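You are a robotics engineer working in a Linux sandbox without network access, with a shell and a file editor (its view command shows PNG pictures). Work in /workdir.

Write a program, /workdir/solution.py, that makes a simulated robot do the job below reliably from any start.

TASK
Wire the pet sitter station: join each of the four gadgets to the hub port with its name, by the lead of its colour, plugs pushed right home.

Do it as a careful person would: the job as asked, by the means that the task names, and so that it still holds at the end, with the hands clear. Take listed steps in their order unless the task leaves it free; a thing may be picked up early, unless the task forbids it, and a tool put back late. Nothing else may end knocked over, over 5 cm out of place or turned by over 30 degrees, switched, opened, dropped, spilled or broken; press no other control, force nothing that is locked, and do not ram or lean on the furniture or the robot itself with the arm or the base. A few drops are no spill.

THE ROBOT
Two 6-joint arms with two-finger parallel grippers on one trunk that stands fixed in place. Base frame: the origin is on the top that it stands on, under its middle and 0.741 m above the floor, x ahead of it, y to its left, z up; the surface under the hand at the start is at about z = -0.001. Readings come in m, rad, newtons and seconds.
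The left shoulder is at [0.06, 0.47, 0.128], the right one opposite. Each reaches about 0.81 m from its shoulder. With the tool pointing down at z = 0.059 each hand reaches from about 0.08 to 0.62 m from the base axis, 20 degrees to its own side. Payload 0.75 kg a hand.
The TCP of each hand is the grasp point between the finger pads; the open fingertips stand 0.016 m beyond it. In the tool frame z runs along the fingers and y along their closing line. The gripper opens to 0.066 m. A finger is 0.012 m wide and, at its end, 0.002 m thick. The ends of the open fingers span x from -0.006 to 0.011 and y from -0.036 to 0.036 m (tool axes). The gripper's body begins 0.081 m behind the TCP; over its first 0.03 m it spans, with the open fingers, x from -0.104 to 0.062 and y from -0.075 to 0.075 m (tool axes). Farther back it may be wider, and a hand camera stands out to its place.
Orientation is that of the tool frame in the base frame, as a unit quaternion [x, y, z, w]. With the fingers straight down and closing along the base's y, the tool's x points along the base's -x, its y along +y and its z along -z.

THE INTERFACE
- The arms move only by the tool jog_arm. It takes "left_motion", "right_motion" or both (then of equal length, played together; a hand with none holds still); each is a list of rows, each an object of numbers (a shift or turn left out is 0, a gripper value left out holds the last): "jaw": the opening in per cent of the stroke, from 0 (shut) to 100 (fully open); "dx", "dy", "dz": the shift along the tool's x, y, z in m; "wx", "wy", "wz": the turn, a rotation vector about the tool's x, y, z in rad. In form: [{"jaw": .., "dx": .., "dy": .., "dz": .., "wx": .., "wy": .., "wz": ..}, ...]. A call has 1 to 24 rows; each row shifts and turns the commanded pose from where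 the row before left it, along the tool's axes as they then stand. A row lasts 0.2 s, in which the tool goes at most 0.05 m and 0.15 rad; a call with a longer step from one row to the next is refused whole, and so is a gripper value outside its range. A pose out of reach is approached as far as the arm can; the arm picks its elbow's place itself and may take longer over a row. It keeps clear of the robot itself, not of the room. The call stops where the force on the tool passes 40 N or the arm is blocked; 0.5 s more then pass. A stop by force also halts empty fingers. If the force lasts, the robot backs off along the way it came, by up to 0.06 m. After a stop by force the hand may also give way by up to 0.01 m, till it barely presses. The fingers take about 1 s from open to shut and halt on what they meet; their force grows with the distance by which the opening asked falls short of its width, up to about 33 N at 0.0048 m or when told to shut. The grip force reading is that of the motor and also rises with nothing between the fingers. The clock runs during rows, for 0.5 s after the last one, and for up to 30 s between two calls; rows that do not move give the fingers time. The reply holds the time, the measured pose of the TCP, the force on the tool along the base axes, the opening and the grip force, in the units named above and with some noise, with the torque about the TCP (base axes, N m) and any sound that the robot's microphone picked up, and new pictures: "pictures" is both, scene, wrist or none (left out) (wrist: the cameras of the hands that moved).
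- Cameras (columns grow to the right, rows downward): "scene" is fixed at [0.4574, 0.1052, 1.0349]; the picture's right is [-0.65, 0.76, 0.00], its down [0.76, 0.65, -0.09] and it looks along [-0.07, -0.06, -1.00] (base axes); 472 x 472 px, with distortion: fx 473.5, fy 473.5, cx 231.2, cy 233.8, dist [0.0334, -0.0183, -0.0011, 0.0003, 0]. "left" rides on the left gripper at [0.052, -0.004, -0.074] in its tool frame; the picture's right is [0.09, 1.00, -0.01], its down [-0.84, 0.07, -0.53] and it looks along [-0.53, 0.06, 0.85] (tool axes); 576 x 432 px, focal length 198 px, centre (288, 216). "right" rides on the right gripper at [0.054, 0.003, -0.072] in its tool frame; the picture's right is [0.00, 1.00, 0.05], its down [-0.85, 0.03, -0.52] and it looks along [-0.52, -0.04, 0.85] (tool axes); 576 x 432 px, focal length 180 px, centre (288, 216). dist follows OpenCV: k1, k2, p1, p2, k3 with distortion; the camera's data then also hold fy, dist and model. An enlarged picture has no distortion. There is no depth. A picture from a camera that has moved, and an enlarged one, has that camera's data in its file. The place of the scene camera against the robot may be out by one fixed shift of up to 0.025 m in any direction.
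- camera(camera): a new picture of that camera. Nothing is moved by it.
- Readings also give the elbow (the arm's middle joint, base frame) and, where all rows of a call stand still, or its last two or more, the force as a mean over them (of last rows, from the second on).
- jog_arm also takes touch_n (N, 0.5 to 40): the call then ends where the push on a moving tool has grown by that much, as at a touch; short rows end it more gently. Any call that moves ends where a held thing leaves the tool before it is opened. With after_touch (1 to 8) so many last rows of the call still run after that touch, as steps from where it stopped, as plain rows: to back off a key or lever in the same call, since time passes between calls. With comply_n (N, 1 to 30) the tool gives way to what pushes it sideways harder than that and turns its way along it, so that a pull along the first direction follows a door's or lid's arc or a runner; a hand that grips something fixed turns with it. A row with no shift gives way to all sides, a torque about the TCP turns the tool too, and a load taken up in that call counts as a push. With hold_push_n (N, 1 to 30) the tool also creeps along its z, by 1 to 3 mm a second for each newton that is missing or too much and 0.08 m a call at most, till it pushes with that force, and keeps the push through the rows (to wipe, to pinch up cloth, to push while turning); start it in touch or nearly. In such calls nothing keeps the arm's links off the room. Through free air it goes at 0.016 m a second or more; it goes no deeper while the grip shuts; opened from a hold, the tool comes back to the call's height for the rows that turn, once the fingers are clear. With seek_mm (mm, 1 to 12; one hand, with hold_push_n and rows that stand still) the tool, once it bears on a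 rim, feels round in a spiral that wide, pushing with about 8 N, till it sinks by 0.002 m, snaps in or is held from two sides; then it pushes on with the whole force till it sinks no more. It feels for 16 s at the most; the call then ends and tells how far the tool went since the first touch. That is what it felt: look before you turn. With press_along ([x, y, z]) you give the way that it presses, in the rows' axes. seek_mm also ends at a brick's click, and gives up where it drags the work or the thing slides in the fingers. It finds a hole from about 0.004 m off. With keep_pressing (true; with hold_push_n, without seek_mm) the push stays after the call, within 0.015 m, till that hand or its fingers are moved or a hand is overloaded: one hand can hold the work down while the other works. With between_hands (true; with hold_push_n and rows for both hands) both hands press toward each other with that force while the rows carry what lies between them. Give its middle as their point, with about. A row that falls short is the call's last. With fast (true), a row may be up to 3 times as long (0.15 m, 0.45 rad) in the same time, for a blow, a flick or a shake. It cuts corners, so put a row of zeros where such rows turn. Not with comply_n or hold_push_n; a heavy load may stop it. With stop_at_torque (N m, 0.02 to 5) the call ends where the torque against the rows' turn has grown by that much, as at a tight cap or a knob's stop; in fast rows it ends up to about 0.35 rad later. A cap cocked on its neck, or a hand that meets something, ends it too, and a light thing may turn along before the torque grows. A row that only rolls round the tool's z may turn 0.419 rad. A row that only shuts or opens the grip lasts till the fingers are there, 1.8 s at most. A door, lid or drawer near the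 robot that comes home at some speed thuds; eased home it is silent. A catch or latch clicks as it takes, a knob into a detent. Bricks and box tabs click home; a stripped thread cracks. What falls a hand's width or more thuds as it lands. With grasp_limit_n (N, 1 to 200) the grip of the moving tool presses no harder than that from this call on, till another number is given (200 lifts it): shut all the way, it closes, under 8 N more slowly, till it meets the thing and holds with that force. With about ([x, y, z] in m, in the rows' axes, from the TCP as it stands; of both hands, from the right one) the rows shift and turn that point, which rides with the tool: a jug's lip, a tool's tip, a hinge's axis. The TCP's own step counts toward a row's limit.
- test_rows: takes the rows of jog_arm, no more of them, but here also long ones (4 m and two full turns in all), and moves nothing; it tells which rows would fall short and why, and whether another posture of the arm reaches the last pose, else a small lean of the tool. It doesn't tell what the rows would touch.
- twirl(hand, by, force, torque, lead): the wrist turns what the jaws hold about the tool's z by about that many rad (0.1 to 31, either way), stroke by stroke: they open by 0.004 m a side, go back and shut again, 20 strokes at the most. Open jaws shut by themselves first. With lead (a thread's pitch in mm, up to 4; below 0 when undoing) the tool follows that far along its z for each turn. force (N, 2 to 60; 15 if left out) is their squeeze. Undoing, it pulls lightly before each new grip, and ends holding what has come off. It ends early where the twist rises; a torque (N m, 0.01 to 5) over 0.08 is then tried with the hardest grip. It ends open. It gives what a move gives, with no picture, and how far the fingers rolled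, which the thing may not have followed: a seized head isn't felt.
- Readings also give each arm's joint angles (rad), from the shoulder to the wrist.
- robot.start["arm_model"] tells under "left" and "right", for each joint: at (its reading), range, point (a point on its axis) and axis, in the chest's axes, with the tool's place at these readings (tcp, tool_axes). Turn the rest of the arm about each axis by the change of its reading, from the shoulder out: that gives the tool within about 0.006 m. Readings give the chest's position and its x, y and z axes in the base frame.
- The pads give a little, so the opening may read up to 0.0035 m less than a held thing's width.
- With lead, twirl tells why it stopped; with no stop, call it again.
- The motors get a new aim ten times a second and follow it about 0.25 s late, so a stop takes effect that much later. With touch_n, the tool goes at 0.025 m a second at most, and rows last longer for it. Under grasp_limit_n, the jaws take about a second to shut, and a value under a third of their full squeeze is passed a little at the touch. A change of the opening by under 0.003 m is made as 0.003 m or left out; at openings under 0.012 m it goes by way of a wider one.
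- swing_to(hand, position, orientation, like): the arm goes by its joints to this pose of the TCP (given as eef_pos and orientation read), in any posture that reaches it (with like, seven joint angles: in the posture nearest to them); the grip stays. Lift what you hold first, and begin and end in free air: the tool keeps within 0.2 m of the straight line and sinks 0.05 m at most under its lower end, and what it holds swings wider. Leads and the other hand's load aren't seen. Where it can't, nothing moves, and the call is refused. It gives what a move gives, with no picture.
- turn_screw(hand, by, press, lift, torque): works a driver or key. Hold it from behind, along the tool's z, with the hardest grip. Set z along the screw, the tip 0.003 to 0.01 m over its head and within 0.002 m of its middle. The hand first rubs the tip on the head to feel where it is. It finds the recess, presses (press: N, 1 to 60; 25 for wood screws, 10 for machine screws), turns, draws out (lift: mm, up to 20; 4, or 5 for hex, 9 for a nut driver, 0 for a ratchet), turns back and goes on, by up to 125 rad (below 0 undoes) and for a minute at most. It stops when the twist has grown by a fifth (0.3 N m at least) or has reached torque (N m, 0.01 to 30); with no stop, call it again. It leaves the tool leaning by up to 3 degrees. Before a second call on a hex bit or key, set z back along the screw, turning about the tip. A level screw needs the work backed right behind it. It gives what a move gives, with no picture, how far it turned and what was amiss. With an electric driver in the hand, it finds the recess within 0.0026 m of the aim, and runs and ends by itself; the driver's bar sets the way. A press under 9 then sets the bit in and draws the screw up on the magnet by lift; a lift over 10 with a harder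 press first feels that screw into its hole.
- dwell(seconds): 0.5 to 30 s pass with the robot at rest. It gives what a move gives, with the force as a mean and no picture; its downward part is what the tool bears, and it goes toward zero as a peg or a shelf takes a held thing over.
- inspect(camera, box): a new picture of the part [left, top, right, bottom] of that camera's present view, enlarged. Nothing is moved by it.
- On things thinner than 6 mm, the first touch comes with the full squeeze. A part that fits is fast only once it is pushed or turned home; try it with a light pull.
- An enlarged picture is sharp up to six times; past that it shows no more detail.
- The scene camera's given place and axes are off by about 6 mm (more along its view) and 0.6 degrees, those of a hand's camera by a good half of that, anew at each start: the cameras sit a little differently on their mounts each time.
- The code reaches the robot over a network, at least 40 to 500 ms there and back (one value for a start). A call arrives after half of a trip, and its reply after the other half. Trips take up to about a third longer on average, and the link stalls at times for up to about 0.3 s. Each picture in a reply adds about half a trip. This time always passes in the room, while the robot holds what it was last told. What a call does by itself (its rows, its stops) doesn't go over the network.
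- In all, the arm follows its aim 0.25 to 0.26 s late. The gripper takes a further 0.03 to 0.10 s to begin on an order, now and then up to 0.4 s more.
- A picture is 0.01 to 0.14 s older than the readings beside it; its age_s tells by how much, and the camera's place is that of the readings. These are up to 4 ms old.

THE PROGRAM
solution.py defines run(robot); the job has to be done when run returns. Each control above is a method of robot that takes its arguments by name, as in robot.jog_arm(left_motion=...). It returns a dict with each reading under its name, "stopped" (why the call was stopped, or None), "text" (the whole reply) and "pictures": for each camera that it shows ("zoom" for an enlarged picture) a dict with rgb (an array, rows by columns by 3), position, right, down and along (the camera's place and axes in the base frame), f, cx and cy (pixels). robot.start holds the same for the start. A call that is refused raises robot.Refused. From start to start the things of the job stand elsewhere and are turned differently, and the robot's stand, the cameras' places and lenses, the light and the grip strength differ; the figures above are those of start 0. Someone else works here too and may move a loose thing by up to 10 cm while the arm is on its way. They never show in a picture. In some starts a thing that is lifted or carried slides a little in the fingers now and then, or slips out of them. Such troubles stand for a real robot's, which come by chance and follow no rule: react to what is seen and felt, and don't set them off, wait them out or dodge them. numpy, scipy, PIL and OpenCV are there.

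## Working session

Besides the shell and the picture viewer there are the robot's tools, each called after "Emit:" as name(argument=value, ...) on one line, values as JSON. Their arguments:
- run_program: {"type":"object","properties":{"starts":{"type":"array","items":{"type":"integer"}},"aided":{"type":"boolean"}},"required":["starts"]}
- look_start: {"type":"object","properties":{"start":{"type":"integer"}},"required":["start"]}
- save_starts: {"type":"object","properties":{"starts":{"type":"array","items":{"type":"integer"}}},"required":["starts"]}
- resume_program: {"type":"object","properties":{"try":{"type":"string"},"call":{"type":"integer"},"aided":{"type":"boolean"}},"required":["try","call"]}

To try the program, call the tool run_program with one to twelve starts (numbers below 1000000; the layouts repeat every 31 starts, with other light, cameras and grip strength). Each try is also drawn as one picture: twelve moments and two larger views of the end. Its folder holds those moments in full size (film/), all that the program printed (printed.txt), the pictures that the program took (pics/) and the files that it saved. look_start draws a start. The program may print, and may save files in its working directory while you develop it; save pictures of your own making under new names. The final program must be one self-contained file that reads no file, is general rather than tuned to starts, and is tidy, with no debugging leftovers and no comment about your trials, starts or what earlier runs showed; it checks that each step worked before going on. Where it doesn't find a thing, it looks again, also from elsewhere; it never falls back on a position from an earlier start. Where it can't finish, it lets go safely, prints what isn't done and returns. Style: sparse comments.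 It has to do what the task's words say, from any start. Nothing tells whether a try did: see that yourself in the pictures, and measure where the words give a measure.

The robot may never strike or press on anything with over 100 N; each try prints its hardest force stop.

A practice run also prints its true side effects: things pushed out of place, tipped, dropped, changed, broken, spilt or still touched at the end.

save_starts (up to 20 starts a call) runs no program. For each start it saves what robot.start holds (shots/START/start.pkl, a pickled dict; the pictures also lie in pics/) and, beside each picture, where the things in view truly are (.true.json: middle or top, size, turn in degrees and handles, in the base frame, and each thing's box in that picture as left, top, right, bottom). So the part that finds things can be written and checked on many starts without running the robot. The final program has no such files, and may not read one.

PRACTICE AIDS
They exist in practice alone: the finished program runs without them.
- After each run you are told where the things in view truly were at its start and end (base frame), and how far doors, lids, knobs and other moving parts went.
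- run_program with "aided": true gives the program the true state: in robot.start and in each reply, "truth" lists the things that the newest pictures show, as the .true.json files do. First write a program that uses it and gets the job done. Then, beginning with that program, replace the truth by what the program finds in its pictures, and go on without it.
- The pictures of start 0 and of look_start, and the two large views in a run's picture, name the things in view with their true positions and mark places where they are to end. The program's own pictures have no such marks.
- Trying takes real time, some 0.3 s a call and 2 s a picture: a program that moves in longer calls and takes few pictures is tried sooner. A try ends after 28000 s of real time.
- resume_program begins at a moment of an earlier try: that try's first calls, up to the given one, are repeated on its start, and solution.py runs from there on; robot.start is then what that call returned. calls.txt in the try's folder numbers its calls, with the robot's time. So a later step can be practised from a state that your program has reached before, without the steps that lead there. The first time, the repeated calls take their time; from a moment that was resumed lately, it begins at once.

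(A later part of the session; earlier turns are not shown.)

```bash
cd /workdir && ls && wc -l p/*.py && cat p/4scene.py
```

```text
a1.py
a10.py
a11.py
a12.py
a13.py
a14.py
a15.py
a16.py
a17.py
a18.py
a19.py
a2.py
a20.py
a21.py
a22.py
a23.py
a24.py
a25.py
a26.py
a27.py
a28.py
a29.py
a3.py
a30.py
a31.py
a32.py
a33.py
a34.py
a35.py
a36.py
a37.py
a38.py
a39.py
a4.py
a40.py
a5.py
a6.py
a7.py
a8.py
a9.py
bear.pkl
camfit.pkl
e.py
ed.py
faces.pkl
glyph.pkl
lb
lg
looks.pkl
mk
mont.py
o1.txt
o2.txt
old
p
pics
rs.py
runs
shots
show.py
solution.py
src
start0
surveys.pkl
sv.py
sv2.py
tips.pkl
u2.py
util.py
v
x.py
x3.py
x4.py
  121 p/1geo.py
  129 p/2model.py
  240 p/3vision.py
  248 p/4scene.py
  190 p/5hand.py
  395 p/6plan.py
  390 p/7job.py
   32 p/rec.py
   70 p/x1.py
    9 p/x2.py
 1824 total


# ---------------------------------------------------------------- the work as the scene camera shows it

class Setback(Exception):
    """A step did not work."""


class Stopped(Setback):
    """The robot ended a move early."""


def plan_view(view, T, image, xs, ys, z):
    """What an image shows on a level plane: rows along xs, columns along ys."""
    grid = np.stack(np.broadcast_arrays(xs[:, None], ys[None], z), -1)
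    return sample(image, view.pixels(T, grid))


class Scene:
    """Knows the station's pose and size; loose plugs and cables are given in the station's frame."""
    XS, YS = np.arange(-80, 300) * MM, np.arange(-500, 500) * MM
    TILES = np.array([(-0.47, -0.12), (-0.17, 0.17), (0.12, 0.47)])

    def __init__(self, robot):
        self.robot = robot
        self.lens = View(robot.start['pictures']['scene'])
        self.camera = self.lens.pose
        self.station, self.home, self.scale, self.calibrated = None, None, 0.97, False
        self.views, self.loose, self.cables = [], {}, {}
        # Ports that a plug was brought to, that have one in them, and that have it right home.
        self.tried, self.filled, self.seated = set(), set(), set()

    def port(self, index):
        return shift(-0.7 * MM, PORTS[index][1] * MM * self.scale, PORT_Z * MM * self.scale)

    @property
    def middle(self):
        """The y of the board's middle, where the station stood at first."""
        return (inv(self.station) @ self.home)[1, 3] if self.calibrated else 0

    def zoom(self, box):
        return View(self.robot.inspect(camera='scene', box=[int(edge) for edge in box])['pictures']['zoom'])

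    def tile(self, ys):
        uv = self.lens.pixels(inv(self.camera) @ self.station, box((-0.11, 0.26), ys, (0.03,)))
        side = min(np.ptp(uv, axis=0).max(), self.lens.size.min())
        low = np.clip((uv.min(0) + uv.max(0) - side) / 2, 0, self.lens.size - side)
        return self.zoom(np.r_[low, low + side])

    def drawing_order(self, T):
        eye = inv(T)[:2, 3] / MM
        return sorted(range(len(SOLIDS)), key=lambda i: (i > 0, -abs(SOLIDS[i][1] - eye[1]), SOLIDS[i][4]))

    def find_station(self):
        """A rough pose, from matching a drawing of the station to the whole view."""
        view = self.zoom((0, 0, *self.lens.size))
        step, middle = 0.004, shift(0.35, 0.05, 0.004)

        def flat(rgb, frame, xs, ys):
            logs = np.log(cv2.GaussianBlur(rgb, (0, 0), 1.5) + 20)
            return plan_view(view, inv(self.camera) @ frame, 2.5 * logs - 1.5 * logs.mean(2, keepdims=True),
                             np.arange(*xs) * step, np.arange(*ys) * step, 0.06)

        matches = []
        scales = [self.scale] if self.calibrated else [0.91, 0.97, 1.03]
        for scale, yaw in itertools.product(scales, np.arange(-24, 25, 2) * DEG):
            frame = middle @ turn('z', yaw)
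            T, parts = inv(self.camera) @ frame, station_parts(scale)
            drawing = np.full_like(view.rgb, BOARD_COLOUR)
            for i in self.drawing_order(T):
                drawing[view.cover(T, [parts[i]]) > 0] = SOLIDS[i][-1]
            score = cv2.matchTemplate(flat(view.rgb, frame, (-93, 76), (-155, 155)),
                                      flat(drawing, frame, (-23, 6), (-85, 85)), cv2.TM_CCOEFF_NORMED)
            place = (np.array(np.unravel_index(score.argmax(), score.shape)) - 70) * step
            matches.append((score.max(), frame @ shift(*place), scale))
        score, station, scale = max(matches, key=lambda match: match[0])
        if score < 0.4:
            raise Setback('the station is not in view')
        self.station, self.scale = station, scale

    def station_outline(self, view, T, scale):
        parts, order = station_parts(scale), self.drawing_order(T)
        found = []
        for rank, i in enumerate(order):
            if SOLIDS[i][6] < 10:
                points, normals = view.silhouette(T, [parts[i]], 3)
                front = view.cover(T, [parts[j] for j in order[rank + 1:]], 3)
                seen = sample(front, view.pixels(T, points)) == 0
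                found.append((points[seen], normals[seen]))
        return [np.vstack(column) for column in zip(*found)]

    def fit_station(self, least):
        """Refine the station's pose on its edges; until calibrated, also its size and the camera's lean."""
        spread = np.r_[0.02, 0.02, 0.05, np.array([0.05, 0.01]) * (not self.calibrated)]
        last = self.station

        def state(x):
            x = x * spread
            return inv(self.camera) @ last @ turn('x', x[4]), shift(x[0], x[1]) @ turn('z', x[2]), self.scale + x[3]

        x = np.zeros(5)
        images = [view.logarithm() for view in self.views]
        for reach in (16, 10, 6, 4, 3, 3):
            (camera, station, scale), edges, weights, hits = state(x), [], [], []
            for view, image in zip(self.views, images):
                points, normals = self.station_outline(view, camera @ station, scale)
                uv = view.pixels(camera @ station, points)
                offset, strength = nearest_edges(image, uv, normals, reach)
                inside = (abs(uv - view.size / 2) < view.size / 2 - reach - 5).all(1)
                weights.append(inside * np.minimum(strength / 0.15, 1) ** 2)
                hits.append((weights[-1] * (abs(offset) < 2))[inside])
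                edges.append((view, points / scale, uv + offset[:, None] * normals, normals))

            def residual(y):
                camera, station, scale = state(y)
                return np.concatenate([((view.pixels(camera @ station, points * scale) - uv) * normals).sum(1)
                                       for view, points, uv, normals in edges]) / (0.35 * reach)

            x = solve(residual, 0.3 * np.concatenate(weights), x)
        say('#fit %.2f' % np.concatenate(hits).mean()) if np.concatenate(hits).mean() < 0.8 else 0  #DBG
        if np.concatenate(hits).mean() < least:
            return False
        camera, station, self.scale = state(x)
        self.camera, self.station = last @ inv(camera), last @ station
        self.q = np.concatenate(hits).mean(), x * spread  #DBG
        return True

    def calibrate(self):
        """The board's size is fixed, so how large it looks gives the camera's distance and the station's size."""
        T, ratios = inv(self.camera) @ self.station, np.arange(0.9, 1.1, 0.002)
        scores = np.zeros(len(ratios))
        for view in self.views:
            image = view.logarithm()
            for k, ratio in enumerate(ratios):
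                rim = (rounded(*BOARD_SIZE, 12) + (120, 0)) * ratio + (SOLIDS[0][0] * self.scale, 0)
                points, normals = view.trace(T, [loft(2, (0, rim)) * MM], 4)
                uv = view.pixels(T, points)
                inside = (abs(uv - view.size / 2) < view.size / 2 - 6).all(1) & (points[:, 0] > 0)
                contrast = norm(sample(image, uv - 2 * normals) - sample(image, uv + 2 * normals), axis=1)
                scores[k] += np.sqrt(contrast[inside]).sum()
        ratio = ratios[np.convolve(scores, np.bartlett(9), 'same').argmax()]
        middle = self.camera[:3, 3] + (self.station[:3, 3] - self.camera[:3, 3]) / ratio
        self.camera = shift(z=self.station[2, 3] - middle[2]) @ self.camera
        self.station[:2, 3] = middle[:2]
        self.home, self.scale, self.calibrated = self.station, self.scale / ratio, True

    def survey(self):
        """Find the station, the loose plugs and the cables, and check the plugs that are in."""
        for afresh, least in ((self.station is None, 0.8), (True, 0.62)):
            if afresh:
                self.find_station()
            self.views = [self.tile(ys) for ys in self.TILES + self.middle]
            if self.fit_station(least):
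                break
        else:
            raise Setback('the station does not show clearly')
        if not self.calibrated:
            self.calibrate()
        for view in self.views:
            view.pose = self.camera
        self.filled = {index for index in self.tried if self.shows_plug(index) > (0.2 if index in self.seated else 0.5)}
        if self.filled != self.seated: say('PORTS', self.filled, self.seated, [round(self.shows_plug(i), 2) for i in self.filled ^ self.seated])  #DBG
        self.seated &= self.filled
        hues = self.colour_maps(self.views)
        for colour in COLOURS:
            self.loose[colour] = []
            self.find_plugs(self.views, hues[colour], colour)
            rows, columns = np.nonzero(hues[colour][::2, ::2] > 0.6)
            self.cables[colour] = np.c_[self.XS[2 * rows], self.YS[2 * columns] + self.middle]

    def missing(self, colours=COLOURS):
        """How many plugs are neither in nor found."""
        return sum(2 - len(self.loose[colour]) - sum(PORTS[i][0] == colour for i in self.filled) for colour in colours)

    def best_view(self, views, point):
        """The view that shows a point nearest its middle, and the station's pose in it."""
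        return min(((view, inv(view.pose) @ self.station) for view in views),
                   key=lambda pair: abs(pair[0].pixels(pair[1], point) - pair[0].size / 2).max())

    def shows_plug(self, index):
        """From 0 to 1, how surely both halves of a plug show in this port."""
        port = self.port(index)
        view, T = self.best_view(self.views, port[:3, 3])
        body = box(range(4, 28, 3), (-4, 0, 4), (0,))
        board = box(range(40, 200, 10), range(-60, 60, 10), (-PORT_Z,))
        body, board = [sample(view.rgb, view.pixels(T @ port, points * MM)) for points in (body, board)]
        return lead_colours(body, np.median(board, axis=0))[PORTS[index][0]].reshape(2, -1).mean(1).min()

    def colour_maps(self, views):
        total, weight, ys = 0, 1e-6, self.YS + self.middle
        for view in views:
            T = inv(view.pose) @ self.station
            hidden = view.cover(T, station_parts(self.scale), 3)
            for index in self.filled:
                hidden |= view.cover(T @ self.port(index), plug_parts(PORTS[index][0], self.scale), 3)
            central = np.outer(*[np.bartlett(n) ** 2 for n in hidden.shape]).astype(np.float32)
            share = plan_view(view, T, central * view.free * (1 - hidden), self.XS, ys, 0.007)[..., None]
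            total, weight = total + share * plan_view(view, T, view.rgb, self.XS, ys, 0.007), weight + share
        rgb, seen = total / weight, weight[..., 0] > 1e-4
        ground = np.median(rgb[110:300, 120:-120][seen[110:300, 120:-120]], axis=0)
        rgb[~seen] = ground
        self.rgb = rgb  #DBG
        return {colour: cv2.morphologyEx(hue, cv2.MORPH_TOPHAT, np.ones((41, 41)))
                for colour, hue in lead_colours(rgb, ground).items()}

    def template(self, colour, yaw, sight):
        """Weights, 2 mm apart, that answer to a plug in the colour map when it is seen along this line."""
        def drawn(parts, grow):
            mask = np.zeros((106, 106), np.uint8)
            for part in parts:
                points = apply(turn('z', yaw) @ shift(-0.015), part)
                flat = (points[:, :2] - points[:, 2:] * sight[:2] / sight[2]) / MM + 52.5
                cv2.fillConvexPoly(mask, cv2.convexHull(flat[:, ::-1].round().astype(np.int32)), 1)
            return cv2.distanceTransform(1 - mask, cv2.DIST_L2, 3) <= grow

        cable = [[loft(0, (42, section((3,))), (end, section((3,)))) * MM * self.scale] for end in (50, 80)]
        parts = plug_parts(colour, self.scale)[:2]
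        inner, outer = drawn(parts + cable[0], 0), drawn(parts, 11) & ~drawn(parts + cable[1], 3)
        return (inner / inner.sum() - outer / outer.sum()).reshape(53, 2, 53, 2).sum((1, 3), np.float32)

    def find_plugs(self, views, hue, colour):
        """Add the missing plugs of this colour, as far as they show, to the loose ones."""
        wanted, ys = self.missing([colour]), self.YS + self.middle
        small, eye = cv2.blur(hue, (3, 3))[::2, ::2], (inv(self.station) @ views[0].pose)[:3, 3]
        yaws, found = np.arange(0, 360, 10) * DEG, []
        scores = np.zeros(yaws.shape + small.shape, np.float32)
        for zone in np.array_split(np.arange(small.shape[1]), 5):
            if wanted and small[:, zone].sum() > 10:
                sight = eye - (0.1, ys[2 * zone].mean(), 0)
                for k, yaw in enumerate(yaws):
                    scores[k][:, zone] = cv2.filter2D(small, -1, self.template(colour, yaw, sight),
                                                      borderType=cv2.BORDER_CONSTANT)[:, zone]
        # Seen end on, a plug looks alike both ways round; it is likelier to point at the station.
        scores[np.cos(yaws) < -0.2] -= 0.08
        while len(found) < wanted + 2 and scores.max() > 0.42:
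            k, row, column = np.unravel_index(scores.argmax(), scores.shape)
            guess = shift(self.XS[2 * row], ys[2 * column], 7 * MM * self.scale) @ turn('z', yaws[k]) @ shift(-0.015)
            view, T = self.best_view(views, guess[:3, 3])
            seen, quality = fit_plug(view, T @ guess, self.scale, colour, spread_of((3, 3, 0), (0, 0, 8)), 4)
            found.append((scores[k, row, column] + quality, inv(T) @ seen))
            scores[:, max(row - 6, 0):row + 7, max(column - 6, 0):column + 7] = 0
        plugs = self.loose[colour]
        for score, plug in sorted(found, key=lambda item: -item[0]):
            middle = apply(plug, (0.015, 0, 0))
            apart = all((abs(apply(inv(other), middle) - (0.018, 0, 0)) > (0.028, 0.011, 1)).any() for other in plugs)
            if score > 0.98 and apart and self.missing([colour]):
                plugs.append(plug)
        self.scores = getattr(self, 'scores', []) + [sorted([round(float(f[0]), 2) for f in found])[::-1]]  #DBG
```

```bash
cd /workdir && cat p/7job.py
```

```text
# ---------------------------------------------------------------- the job

class Job:
    ROUNDS = 70
    HOLDING_FORCE = 28
    LOOKING_OPENING = 0.036
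    ROCKING = np.array([(0, 0), (-2.5, 0), (-2.5, 1.5), (0, 1.5), (2.5, 0), (2.5, -1.5), (0, -1.5), (-1, 0), (0, 0)]) * DEG

    def __init__(self, robot):
        self.scene = Scene(robot)
        self.hands = left, right = [Hand(robot, name) for name in SIDE]
        left.partner, right.partner = right, left
        self.planner = Planner(self.scene, self.hands)
        self.held = None
        self.lost = list(self.hands)

    def height(self, z):
        return self.scene.station[2, 3] + z

    def locate(self, hand, view, y, spread, within):
        """Set the hand's pose right by the marks on the station's face."""
        station = self.scene.station
        guess = inv(hand.pose @ hand.mount) @ station
        for index in self.scene.filled:
            if (guess @ self.scene.port(index) @ shift(0.042))[2, 3] > 0.04:
                view.hide(guess @ self.scene.port(index), plug_parts(PORTS[index][0], self.scene.scale), view.focal / 80)
        seen, quality = fit_face(view, guess, self.scene.scale, y, spread, within)
        mark(TS=seen, s=self.scene.scale); was = hand.pose  #DBG
        if quality > 0.65:
            hand.seen_at(station @ inv(seen) @ inv(hand.mount))
        say('#' * bool(quality > 0.65) + 'face %.2f' % quality, six(inv(was) @ hand.pose))  #DBG
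        return quality > 0.65

    def take_bearings(self, hand):
        station = self.scene.station
        for y in np.array([0.22, 0.27, 0.16]) * -hand.side:
            hand.travel(station @ shift(0.08, y, 0.08) @ turn('x', np.pi), self.height(0.18), hand.STROKE)
            if self.locate(hand, hand.look(apply(station, box((0,), (y - 0.1, y + 0.1), (-0.04, 0.11)))), y, spread_of(12, 3), 35):
                say('bearings', hand.name, hand.offset / MM, six(hand.tilt)[3:])  #DBG
                return hand.park()
        raise Setback(f'the {hand.name} camera does not find the ports')

    def search(self):
        """Look with the hands' cameras for plugs that the scene camera does not show."""
        for hand in self.hands:
            for y in np.array([0.07, 0.25]) * -hand.side + self.scene.middle:
                if self.scene.missing():
                    hand.travel(self.scene.station @ shift(0.02, y, 0.16) @ turn('x', np.pi), self.height(0.18), hand.STROKE)
                    view = hand.look()
                    view.pose = hand.pose @ hand.mount
                    for colour, hue in self.scene.colour_maps([view]).items():
                        self.scene.find_plugs([view], hue, colour)
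                    snapshot(self); say('searched', hand.name, self.scene.missing())  #DBG
            hand.park()

    def slide_station(self, hand, tool, direction, length):
        tool, direction = self.scene.station @ tool, self.scene.station[:3, :3] @ direction
        say('== shove %d' % (length / MM), hand.name, direction)  #DBG
        hand.travel(shift(*-0.021 * direction) @ tool, self.height(0.18), 0)
        stalls = 0
        for _ in range(int(length / 0.01) + 14):
            error = tool[:3, 3] + (length - 0.002) * direction - hand.pose[:3, 3]
            say('#shove', (error / MM).round(), hand.force.round(), (hand.aim - hand.angles)[0].round(2))  #DBG
            if error @ direction < 0.005 or stalls > 2:
                break
            before = hand.pose
            hand.carry_on(0.4 * (error - direction * (error @ direction)) + direction * min(error @ direction, 0.01), 2)
            stalls += abs(hand.aim - hand.angles)[0] > 0.95 * hand.OVERTURN and norm((hand.pose - before)[:2, 3]) < 0.002
        say('stalled') if stalls > 2 else 0  #DBG
        hand.relax()
        hand.move(shift(*-0.018 * direction) @ hand.pose, 0.008)

    def see_plug(self, step, plug, fitting, spread, within):
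        """Where the lying plug is, as the hand's camera sees it."""
        hand = step.hand
        view = hand.look(apply(plug, box((-15 - within, 45 + within), (-12 - within, 12 + within), (0,)) * MM))
        view.hide_other_leads(step.colour)
        camera = hand.pose @ hand.mount
        seen, quality = fitting(view, inv(camera) @ plug, self.scene.scale, step.colour, spread, within)
        mark(TP=seen, col=step.colour, s=self.scene.scale); d = six(inv(plug) @ camera @ seen); say('#' * bool(quality > 0.7 and abs(d).max() < 10) + 'plug %.2f' % quality, d.round())  #DBG
        if quality < 0.5:
            raise Setback(f'the {step.colour} plug is not where it was')
        return camera @ seen

    def see_held(self, step, view, within):
        """Check that the plug is in the fingers, and note how."""
        hand, scale = step.hand, self.scene.scale
        # The fingers centre a plug and square it up, so it is sought like that first.
        pinch = inv(step.grip) @ shift(0.023)
        slip = inv(pinch) @ self.held @ shift(0.023)
        guess = nudge(pinch, np.r_[slip[:3, 3], rotvec(slip)] * (1, 0, 0.7, 1, 1, 0)) @ shift(-0.023)
        seen, quality = fit_plug(view, inv(hand.mount) @ guess, scale, step.colour, spread_of((3, 0.3, 1.5), (1.5, 5, 0.6)), within)
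        if quality < 0.7:
            other = fit_tilted_plug(view, inv(hand.mount) @ self.held, scale, step.colour, spread_of((4, 1, 3), (4, 6, 2)), within, (0,))
            say('#wide %.2f %.2f' % (quality, other[1]))  #DBG
            if other[1] > quality + 0.08:
                seen, quality = other
        mark(TP=seen, col=step.colour, s=self.scene.scale); self.quality = quality  #DBG
        if quality < 0.45 or hand.opening < 0.008:
            raise Setback(f'the {step.colour} plug does not show in the fingers')
        self.held = hand.mount @ seen

    def pick(self, step):
        hand, plug = step.hand, self.scene.station @ step.plug
        grasp, width = step.take @ step.grip, WIDTH[step.colour] * MM * self.scene.scale
        lying = step.port not in self.scene.filled
        along, opening = self.planner.way_in(step.plug, step.colour, grasp) if lying else (0, width + 0.016)
        hand.travel(shift(z=0.04) @ plug @ grasp, self.height(0.17), self.LOOKING_OPENING)
        located = self.locate(hand, hand.look(), step.plug[1, 3], spread_of(5, 2), 14)
        spread = spread_of((7, 7, 4 if located else 6), (4, 4, 6))
        seen = self.see_plug(step, plug, fit_tilted_plug, spread, 18)
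        hand.move(shift(z=0.02) @ levelled(seen) @ grasp, 0.007)
        try:
            seen = self.see_plug(step, seen, fit_plug, spread_of(3, 4), 6)
        except Setback:
            seen = self.see_plug(step, plug, fit_tilted_plug, spread, 18)
        raised = levelled(seen)[2, 3] - plug[2, 3]
        plug = levelled(seen)
        hand.play([hand.aim], opening)
        hand.run_up(shift(z=0.016) @ plug @ shift(along) @ grasp, (0, 0, 0.008), 0.0015)
        hand.carry_on((0, 0, (plug @ grasp - hand.pose)[2, 3]), 4)
        if along or abs(step.take[2, 1]) > 0.1:
            hand.jaws(width + 0.01)
        for slack in (1, 1, 1.5, 2, 2):
            error = (inv(plug) @ hand.pose @ inv(grasp) @ shift(0.023))[:3, 3] - (0.023, 0, 0)
            say('#at', error / MM, hand.force)  #DBG
            if (abs(error) / slack < (0.002, 0.003, 0.0015)).all():
                break
            hand.move(plug @ grasp, 0.005)
        hand.jaws(0)
        self.held, hand.snapped = inv(step.grip), False
        self.trail = []  #DBG
        self.gripped = 'in %d/%d w%+.1f up%d%s' % (along / MM, opening / MM, (hand.opening - width) / MM, raised / MM, '' if located else '?') + str((error / MM).round())  #DBG
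        if not -0.006 < hand.opening - width < 0.0015:
            hand.look(); say(self.gripped)  #DBG
            self.release(step)
            raise Setback(f'no clean grip on the {step.colour} plug')
        if lying:
            if abs(seen[2, 0]) > np.sin(8 * DEG):
                hand.move(shift(z=-max(raised, 0) - 0.004) @ plug @ grasp, 0.005)
            hand.move(shift(z=0.025) @ plug @ grasp, 0.008)
        self.see_held(step, hand.look(apply(hand.pose @ self.held, box((-22, 52), (-20, 20), (0,)) * MM)), 10)
        say('held %.2f' % self.quality, six(shift(-0.023) @ step.grip @ self.held @ shift(0.023)).round(), self.gripped)  #DBG

    def carry(self, step, goal):
        """Take the held plug there, low and in short stretches, stopping if its lead catches."""
        hand, station = step.hand, self.scene.station
        height = self.planner.clear_height(inv(station) @ hand.pose, inv(station) @ goal)
        start, end = [shift(z=max(self.height(height) - T[2, 3], 0)) @ T for T in (hand.pose, goal)]
        count = int(norm((end - start)[:3, 3]) / 0.06) + 1
        trail = []  #DBG
        for stop in [blend(start, end, t) for t in np.linspace(0, 1, count + 1)] + [goal]:
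            hand.move(stop)
            trail.append('%d/%d' % (norm((hand.pose - stop)[:3, 3]) / MM, norm(hand.force[:2])))  #DBG
            if hand.opening < 0.008:
                raise Setback(f'the {step.colour} plug slipped out')
            if norm((hand.pose - stop)[:3, 3]) > 0.022:
                raise Setback(f'the {step.colour} lead caught')
        say('#carry %d' % (height / MM), *trail)  #DBG

    def release(self, step):
        self.held = None
        step.hand.jaws(WIDTH[step.colour] * MM + 0.012)
        step.hand.move(shift(z=0.04) @ step.hand.pose, 0.01)

    def lay_down(self, step):
        hand, goal = step.hand, self.scene.station @ step.spot @ step.leave @ step.grip
        self.carry(step, shift(z=0.025) @ goal)
        self.locate(hand, hand.look(), step.spot[1, 3], spread_of(5, 2), 14)
        hand.move(shift(z=0.012) @ goal, 0.006)
        hand.move(goal, 0.005)
        say('laid', six(inv(goal) @ hand.pose).round(), hand.force.round())  #DBG
        self.release(step)

    def steady_station(self, step):
        """The other hand presses the station down, or it would slide away from the plug."""
        hand = step.hand.partner
        goal = self.scene.station @ self.planner.hold(hand, self.scene.port(step.port) @ step.leave @ step.grip, step.port)
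        hand.travel(shift(z=0.02) @ goal, self.height(0.18), 0)
        free = hand.force
        for _ in range(12):
            hand.carry_on((0, 0, -0.007), 1)
            if hand.force[2] - free[2] > 7:
                break
        else:
            raise Setback("the station's top is not where it was")
        self.press_down(hand)
        say('#held down', (hand.pose - goal)[:3, 3] / MM, hand.force)  #DBG

    def press_down(self, hand):
        for _ in range(3):
            if hand.force[2] < self.HOLDING_FORCE - 4 or norm(hand.force) > self.HOLDING_FORCE + 5:
                hand.play([hand.aim + hand.strain(0.8 * (hand.force - (0, 0, self.HOLDING_FORCE)))] * 3)

    def tip_of(self, step):
        return self.held @ shift(-TIP_LENGTH[step.colour] * MM * self.scene.scale)

    def tip_at_port(self, step):
        """The pose of the held plug's tip in the port's frame."""
        return inv(self.scene.station @ self.scene.port(step.port)) @ step.hand.pose @ self.tip_of(step)

    def in_hole(self, step):
        tip = self.tip_at_port(step)[:3, 3]
        return tip[0] < -0.004 and norm(tip[1:]) < 0.005

    def see_tip(self, step, within=6):
        """Where the tip is, from one picture of both the plug and the port."""
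        hand, scale, port = step.hand, self.scene.scale, self.scene.station @ self.scene.port(step.port)
        margin = 14 + within
        view = hand.look(np.vstack([apply(port, box((0,), (-margin, margin), (-margin, margin + 7)) * MM),
                                    apply(hand.pose @ self.held, box((0, 44), (-10, 10), (0,)) * MM)]))
        self.see_held(step, view, within)
        seen = inv(hand.mount) @ self.held
        view.hide(seen, plug_parts(step.colour, scale), view.per_mm(seen, np.zeros(3)))
        if not self.locate(hand, view, PORTS[step.port][1] * MM * scale, spread_of(within / 3, (within / 8) ** 2), within + 2):
            raise Setback('the port does not show')
        return self.tip_at_port(step)

    def facing(self, step, place, pitch=0, yaw=0):
        """The tool's pose that holds the plug straight, or so much askew, with its tip at a place in the port's frame."""
        tip = self.scene.port(step.port) @ shift(*place) @ turn('y', pitch) @ turn('z', yaw) @ step.leave
        return self.scene.station @ tip @ inv(self.tip_of(step))

    def line_up(self, step, aim):
        """Bring the tip just in front of the hole, aim (y, z) off its middle."""
        hand, axes = step.hand, self.scene.station[:3, :3]
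        hand.move(self.facing(step, np.r_[0.009, aim]), 0.005)
        self.see_tip(step)
        for _ in range(4):
            hand.run_up(self.facing(step, np.r_[0.003, aim]), 0.006 * axes[:, 0], 0.0005)
            tip = self.see_tip(step)
            say('#line %.2f' % self.quality, six(tip), six(step.grip @ self.held))  #DBG
            if norm(tip[1:3, 3] - aim) < 0.0006:
                break
        say(' line%d %.2f' % (_, self.quality), six(tip), '%d' % (norm(to_wrist(hand.side, hand.read)) / MM))  #DBG

    def push(self, step):
        """Push ever harder, rocking the plug so that it cannot jam, till it snaps home. Returns whether it did."""
        hand, axes, tip = step.hand, self.scene.station[:3, :3], self.tip_at_port(step)
        length = TIP_LENGTH[step.colour] * MM * self.scene.scale
        free, line, offset = hand.force, tip[:3, 3], hand.offset
        if tip[0, 3] > 0:
            hand.snapped = False
            hand.carry_on(-(tip[0, 3] + 0.004) * axes[:, 0], 4)
            tip = self.see_tip(step)
        trail = self.trail = ['%.1f,%.1f,%.1f' % tuple(tip[:3, 3] / MM)]  #DBG
        for force in (4, 7, 10, 13, 16, 19, 22, 25, 28, 31):
            self.press_down(hand.partner)
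            wanted = free + axes @ np.r_[force, np.clip(1500 * (tip[:3, 3] - line)[1:], -4, 4)]
            full, share = hand.lead_to(hand.aim + hand.strain(0.9 * (hand.force - wanted)))
            aims = [hand.angles + share * full] * 3
            if force > 7 and tip[0, 3] + length > 0.001:
                aims = [hand.onward(self.facing(step, tip[:3, 3], *askew), 1)[-1] + share * full for askew in self.ROCKING]
            hand.play([(hand.aim + aims[0]) / 2] + aims + aims[-1:] * 2)
            if share < 1 and not hand.snapped:
                hand.play([hand.aim + (1 - share) * full, hand.aim, hand.aim])
            last, tip = tip, self.see_tip(step)
            trail.append('%d%s:%.1f' % (force, 'p' * bool(share < 1), tip[0, 3] / MM) + '*' * hand.snapped)  #DBG
            say('#push', force, six(tip), (hand.force - free) @ axes, '%.2f %.3f' % (share, full[0]), hand.partner.force.round(), ((hand.offset - offset) / MM).round())  #DBG
            if tip[0, 3] < -0.0042 and step.port in SABOTAGE and self.scene.home[0, 3] < 0.315: SABOTAGE.remove(step.port); raise Setback('sabotage')  #DBG
            gap, stuck = tip[0, 3] + length, (last - tip)[0, 3] < 0.0004
            home = gap < 0.0025 if hand.snapped else gap < 0.0012 and stuck and force >= 22
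            if home or force >= 13 and stuck and tip[0, 3] > -0.002 or norm(tip[1:3, 3]) > 0.004:
                break
            if norm(hand.offset - offset) > 0.012:
                raise Setback('the station slides')
        say(' push', ' '.join(trail), home); self.trail = []  #DBG
        hand.relax()
        return home

    def check_grip(self, step):
        """Can the arm still push the plug straight home, the way that it sits in the fingers?"""
        hand = step.hand
        tools = np.stack([self.facing(step, (x, 0, 0)) for x in (0.004, -TIP_LENGTH[step.colour] * MM * self.scene.scale)])
        stretch = norm(to_wrist(hand.side, hand.reading_for(tools[0])))
        tools = inv(self.scene.station) @ tools
        most_stretch, most_crowding = (0.596, 4) if self.planner.failures(step.port) < 2 else (STRETCH, 8)
        if stretch > most_stretch or self.planner.crowding(tools, 0.018).max() > most_crowding or np.isinf(self.planner.effort(hand, tools)).any():
            say('askew %d %.1f' % (stretch / MM, self.planner.crowding(tools, 0.018).max()))  #DBG
            raise Setback(f'the {step.colour} plug sits askew in the fingers')

    def plug_in(self, step):
        if step.port not in self.scene.filled:
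            self.check_grip(step)
            self.carry(step, self.facing(step, (0.025, 0, 0.003)))
        self.see_tip(step, 14)
        self.steady_station(step)
        self.scene.tried.add(step.port)
        self.see_tip(step)
        for aim in np.array([(0, 0), (0, -1), (0, 1), (0, 0)]) * MM:
            try:
                if not self.in_hole(step):
                    self.withdraw(step)
                    self.line_up(step, aim)
                if self.push(step):
                    self.scene.seated.add(step.port)
                    break
                self.withdraw(step)
            except Stopped as stop:
                say('STOP', stop, *self.trail, step.hand.force.round(), step.hand.partner.force.round())  #DBG
                step.hand.relax()
            self.see_tip(step, 14)
        else:
            raise Setback(f'the {step.colour} plug does not go in')
        self.release(step)

    def withdraw(self, step):
        hand = step.hand
        for _ in range(5):
            gap = self.tip_at_port(step)[:3, 3]
            if gap[0] > 0.004 or norm(gap[1:]) > 0.02:
                break
            if not np.array_equal(hand.partner.aim, hand.PARK):
                self.press_down(hand.partner)
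            hand.carry_on((0.012 - gap[0]) * self.scene.station[:3, 0], 4)
            if _: say('withdraw', gap / MM)  #DBG

    def stand_clear(self, step=None):
        """Lay down a plug that is still held, unless it sticks in its port, and take both hands away."""
        if self.held is not None:
            with suppress(Setback):
                if step.hand.opening > 0.005:
                    step.hand.relax()
                    if not self.in_hole(step):
                        self.withdraw(step)
                        step.hand.partner.park()
                        self.lay_down(self.planner.resting_place(step, inv(self.scene.station) @ step.hand.pose @ self.held))
            if self.held is not None:
                with suppress(Setback):
                    self.release(step)
        for hand in (step.hand, step.hand.partner) if step else self.hands:
            for _ in range(3):
                with suppress(Setback):
                    hand.park()
                    break

    def work(self):
        self.stand_clear()
        idle = 0
        for left in range(self.ROUNDS, 0, -1):
            step = None
            try:
                self.scene.survey()
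                snapshot(self)  #DBG
                while self.lost:
                    self.take_bearings(self.lost[-1])
                    self.lost.pop()
                self.search()
                task = self.planner.next_task() if left > 8 else self.planner.tidy_up()
                if task is None:
                    idle += 1
                    if len(self.scene.seated) == len(PORTS) or idle > 2:
                        break
                elif isinstance(task, Shove):
                    self.slide_station(*task)
                else:
                    step = task
                    say('==', describe(step))  #DBG
                    self.pick(step)
                    if step.spot is None:
                        self.plug_in(step)
                    else:
                        self.lay_down(step)
            except Setback as setback:
                print(f'Trying again: {setback}.')
                say('!!', setback)  #DBG
                self.planner.setbacks += [step] if step else []
                if len(self.planner.setbacks) > MAXFAIL: break  #DBG
            self.stand_clear(step)

    def report(self):
        missing = [index for index in range(len(PORTS)) if index not in self.scene.seated]
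        for index in missing:
            colour, y = PORTS[index]
            print(f"Not done: the {colour} lead is not home in the {'hub' if abs(y) < 100 else 'gadget'}'s {LABEL[colour][0]} port.")
        if not missing:
            print('All four leads are plugged in.')


def run(robot):
    robot = begin(robot)  #DBG
    job = Job(robot)
    robot.hands = job.hands  #DBG
    try:
        job.work()
    finally:
        robot.save()  #DBG
        job.report()
```

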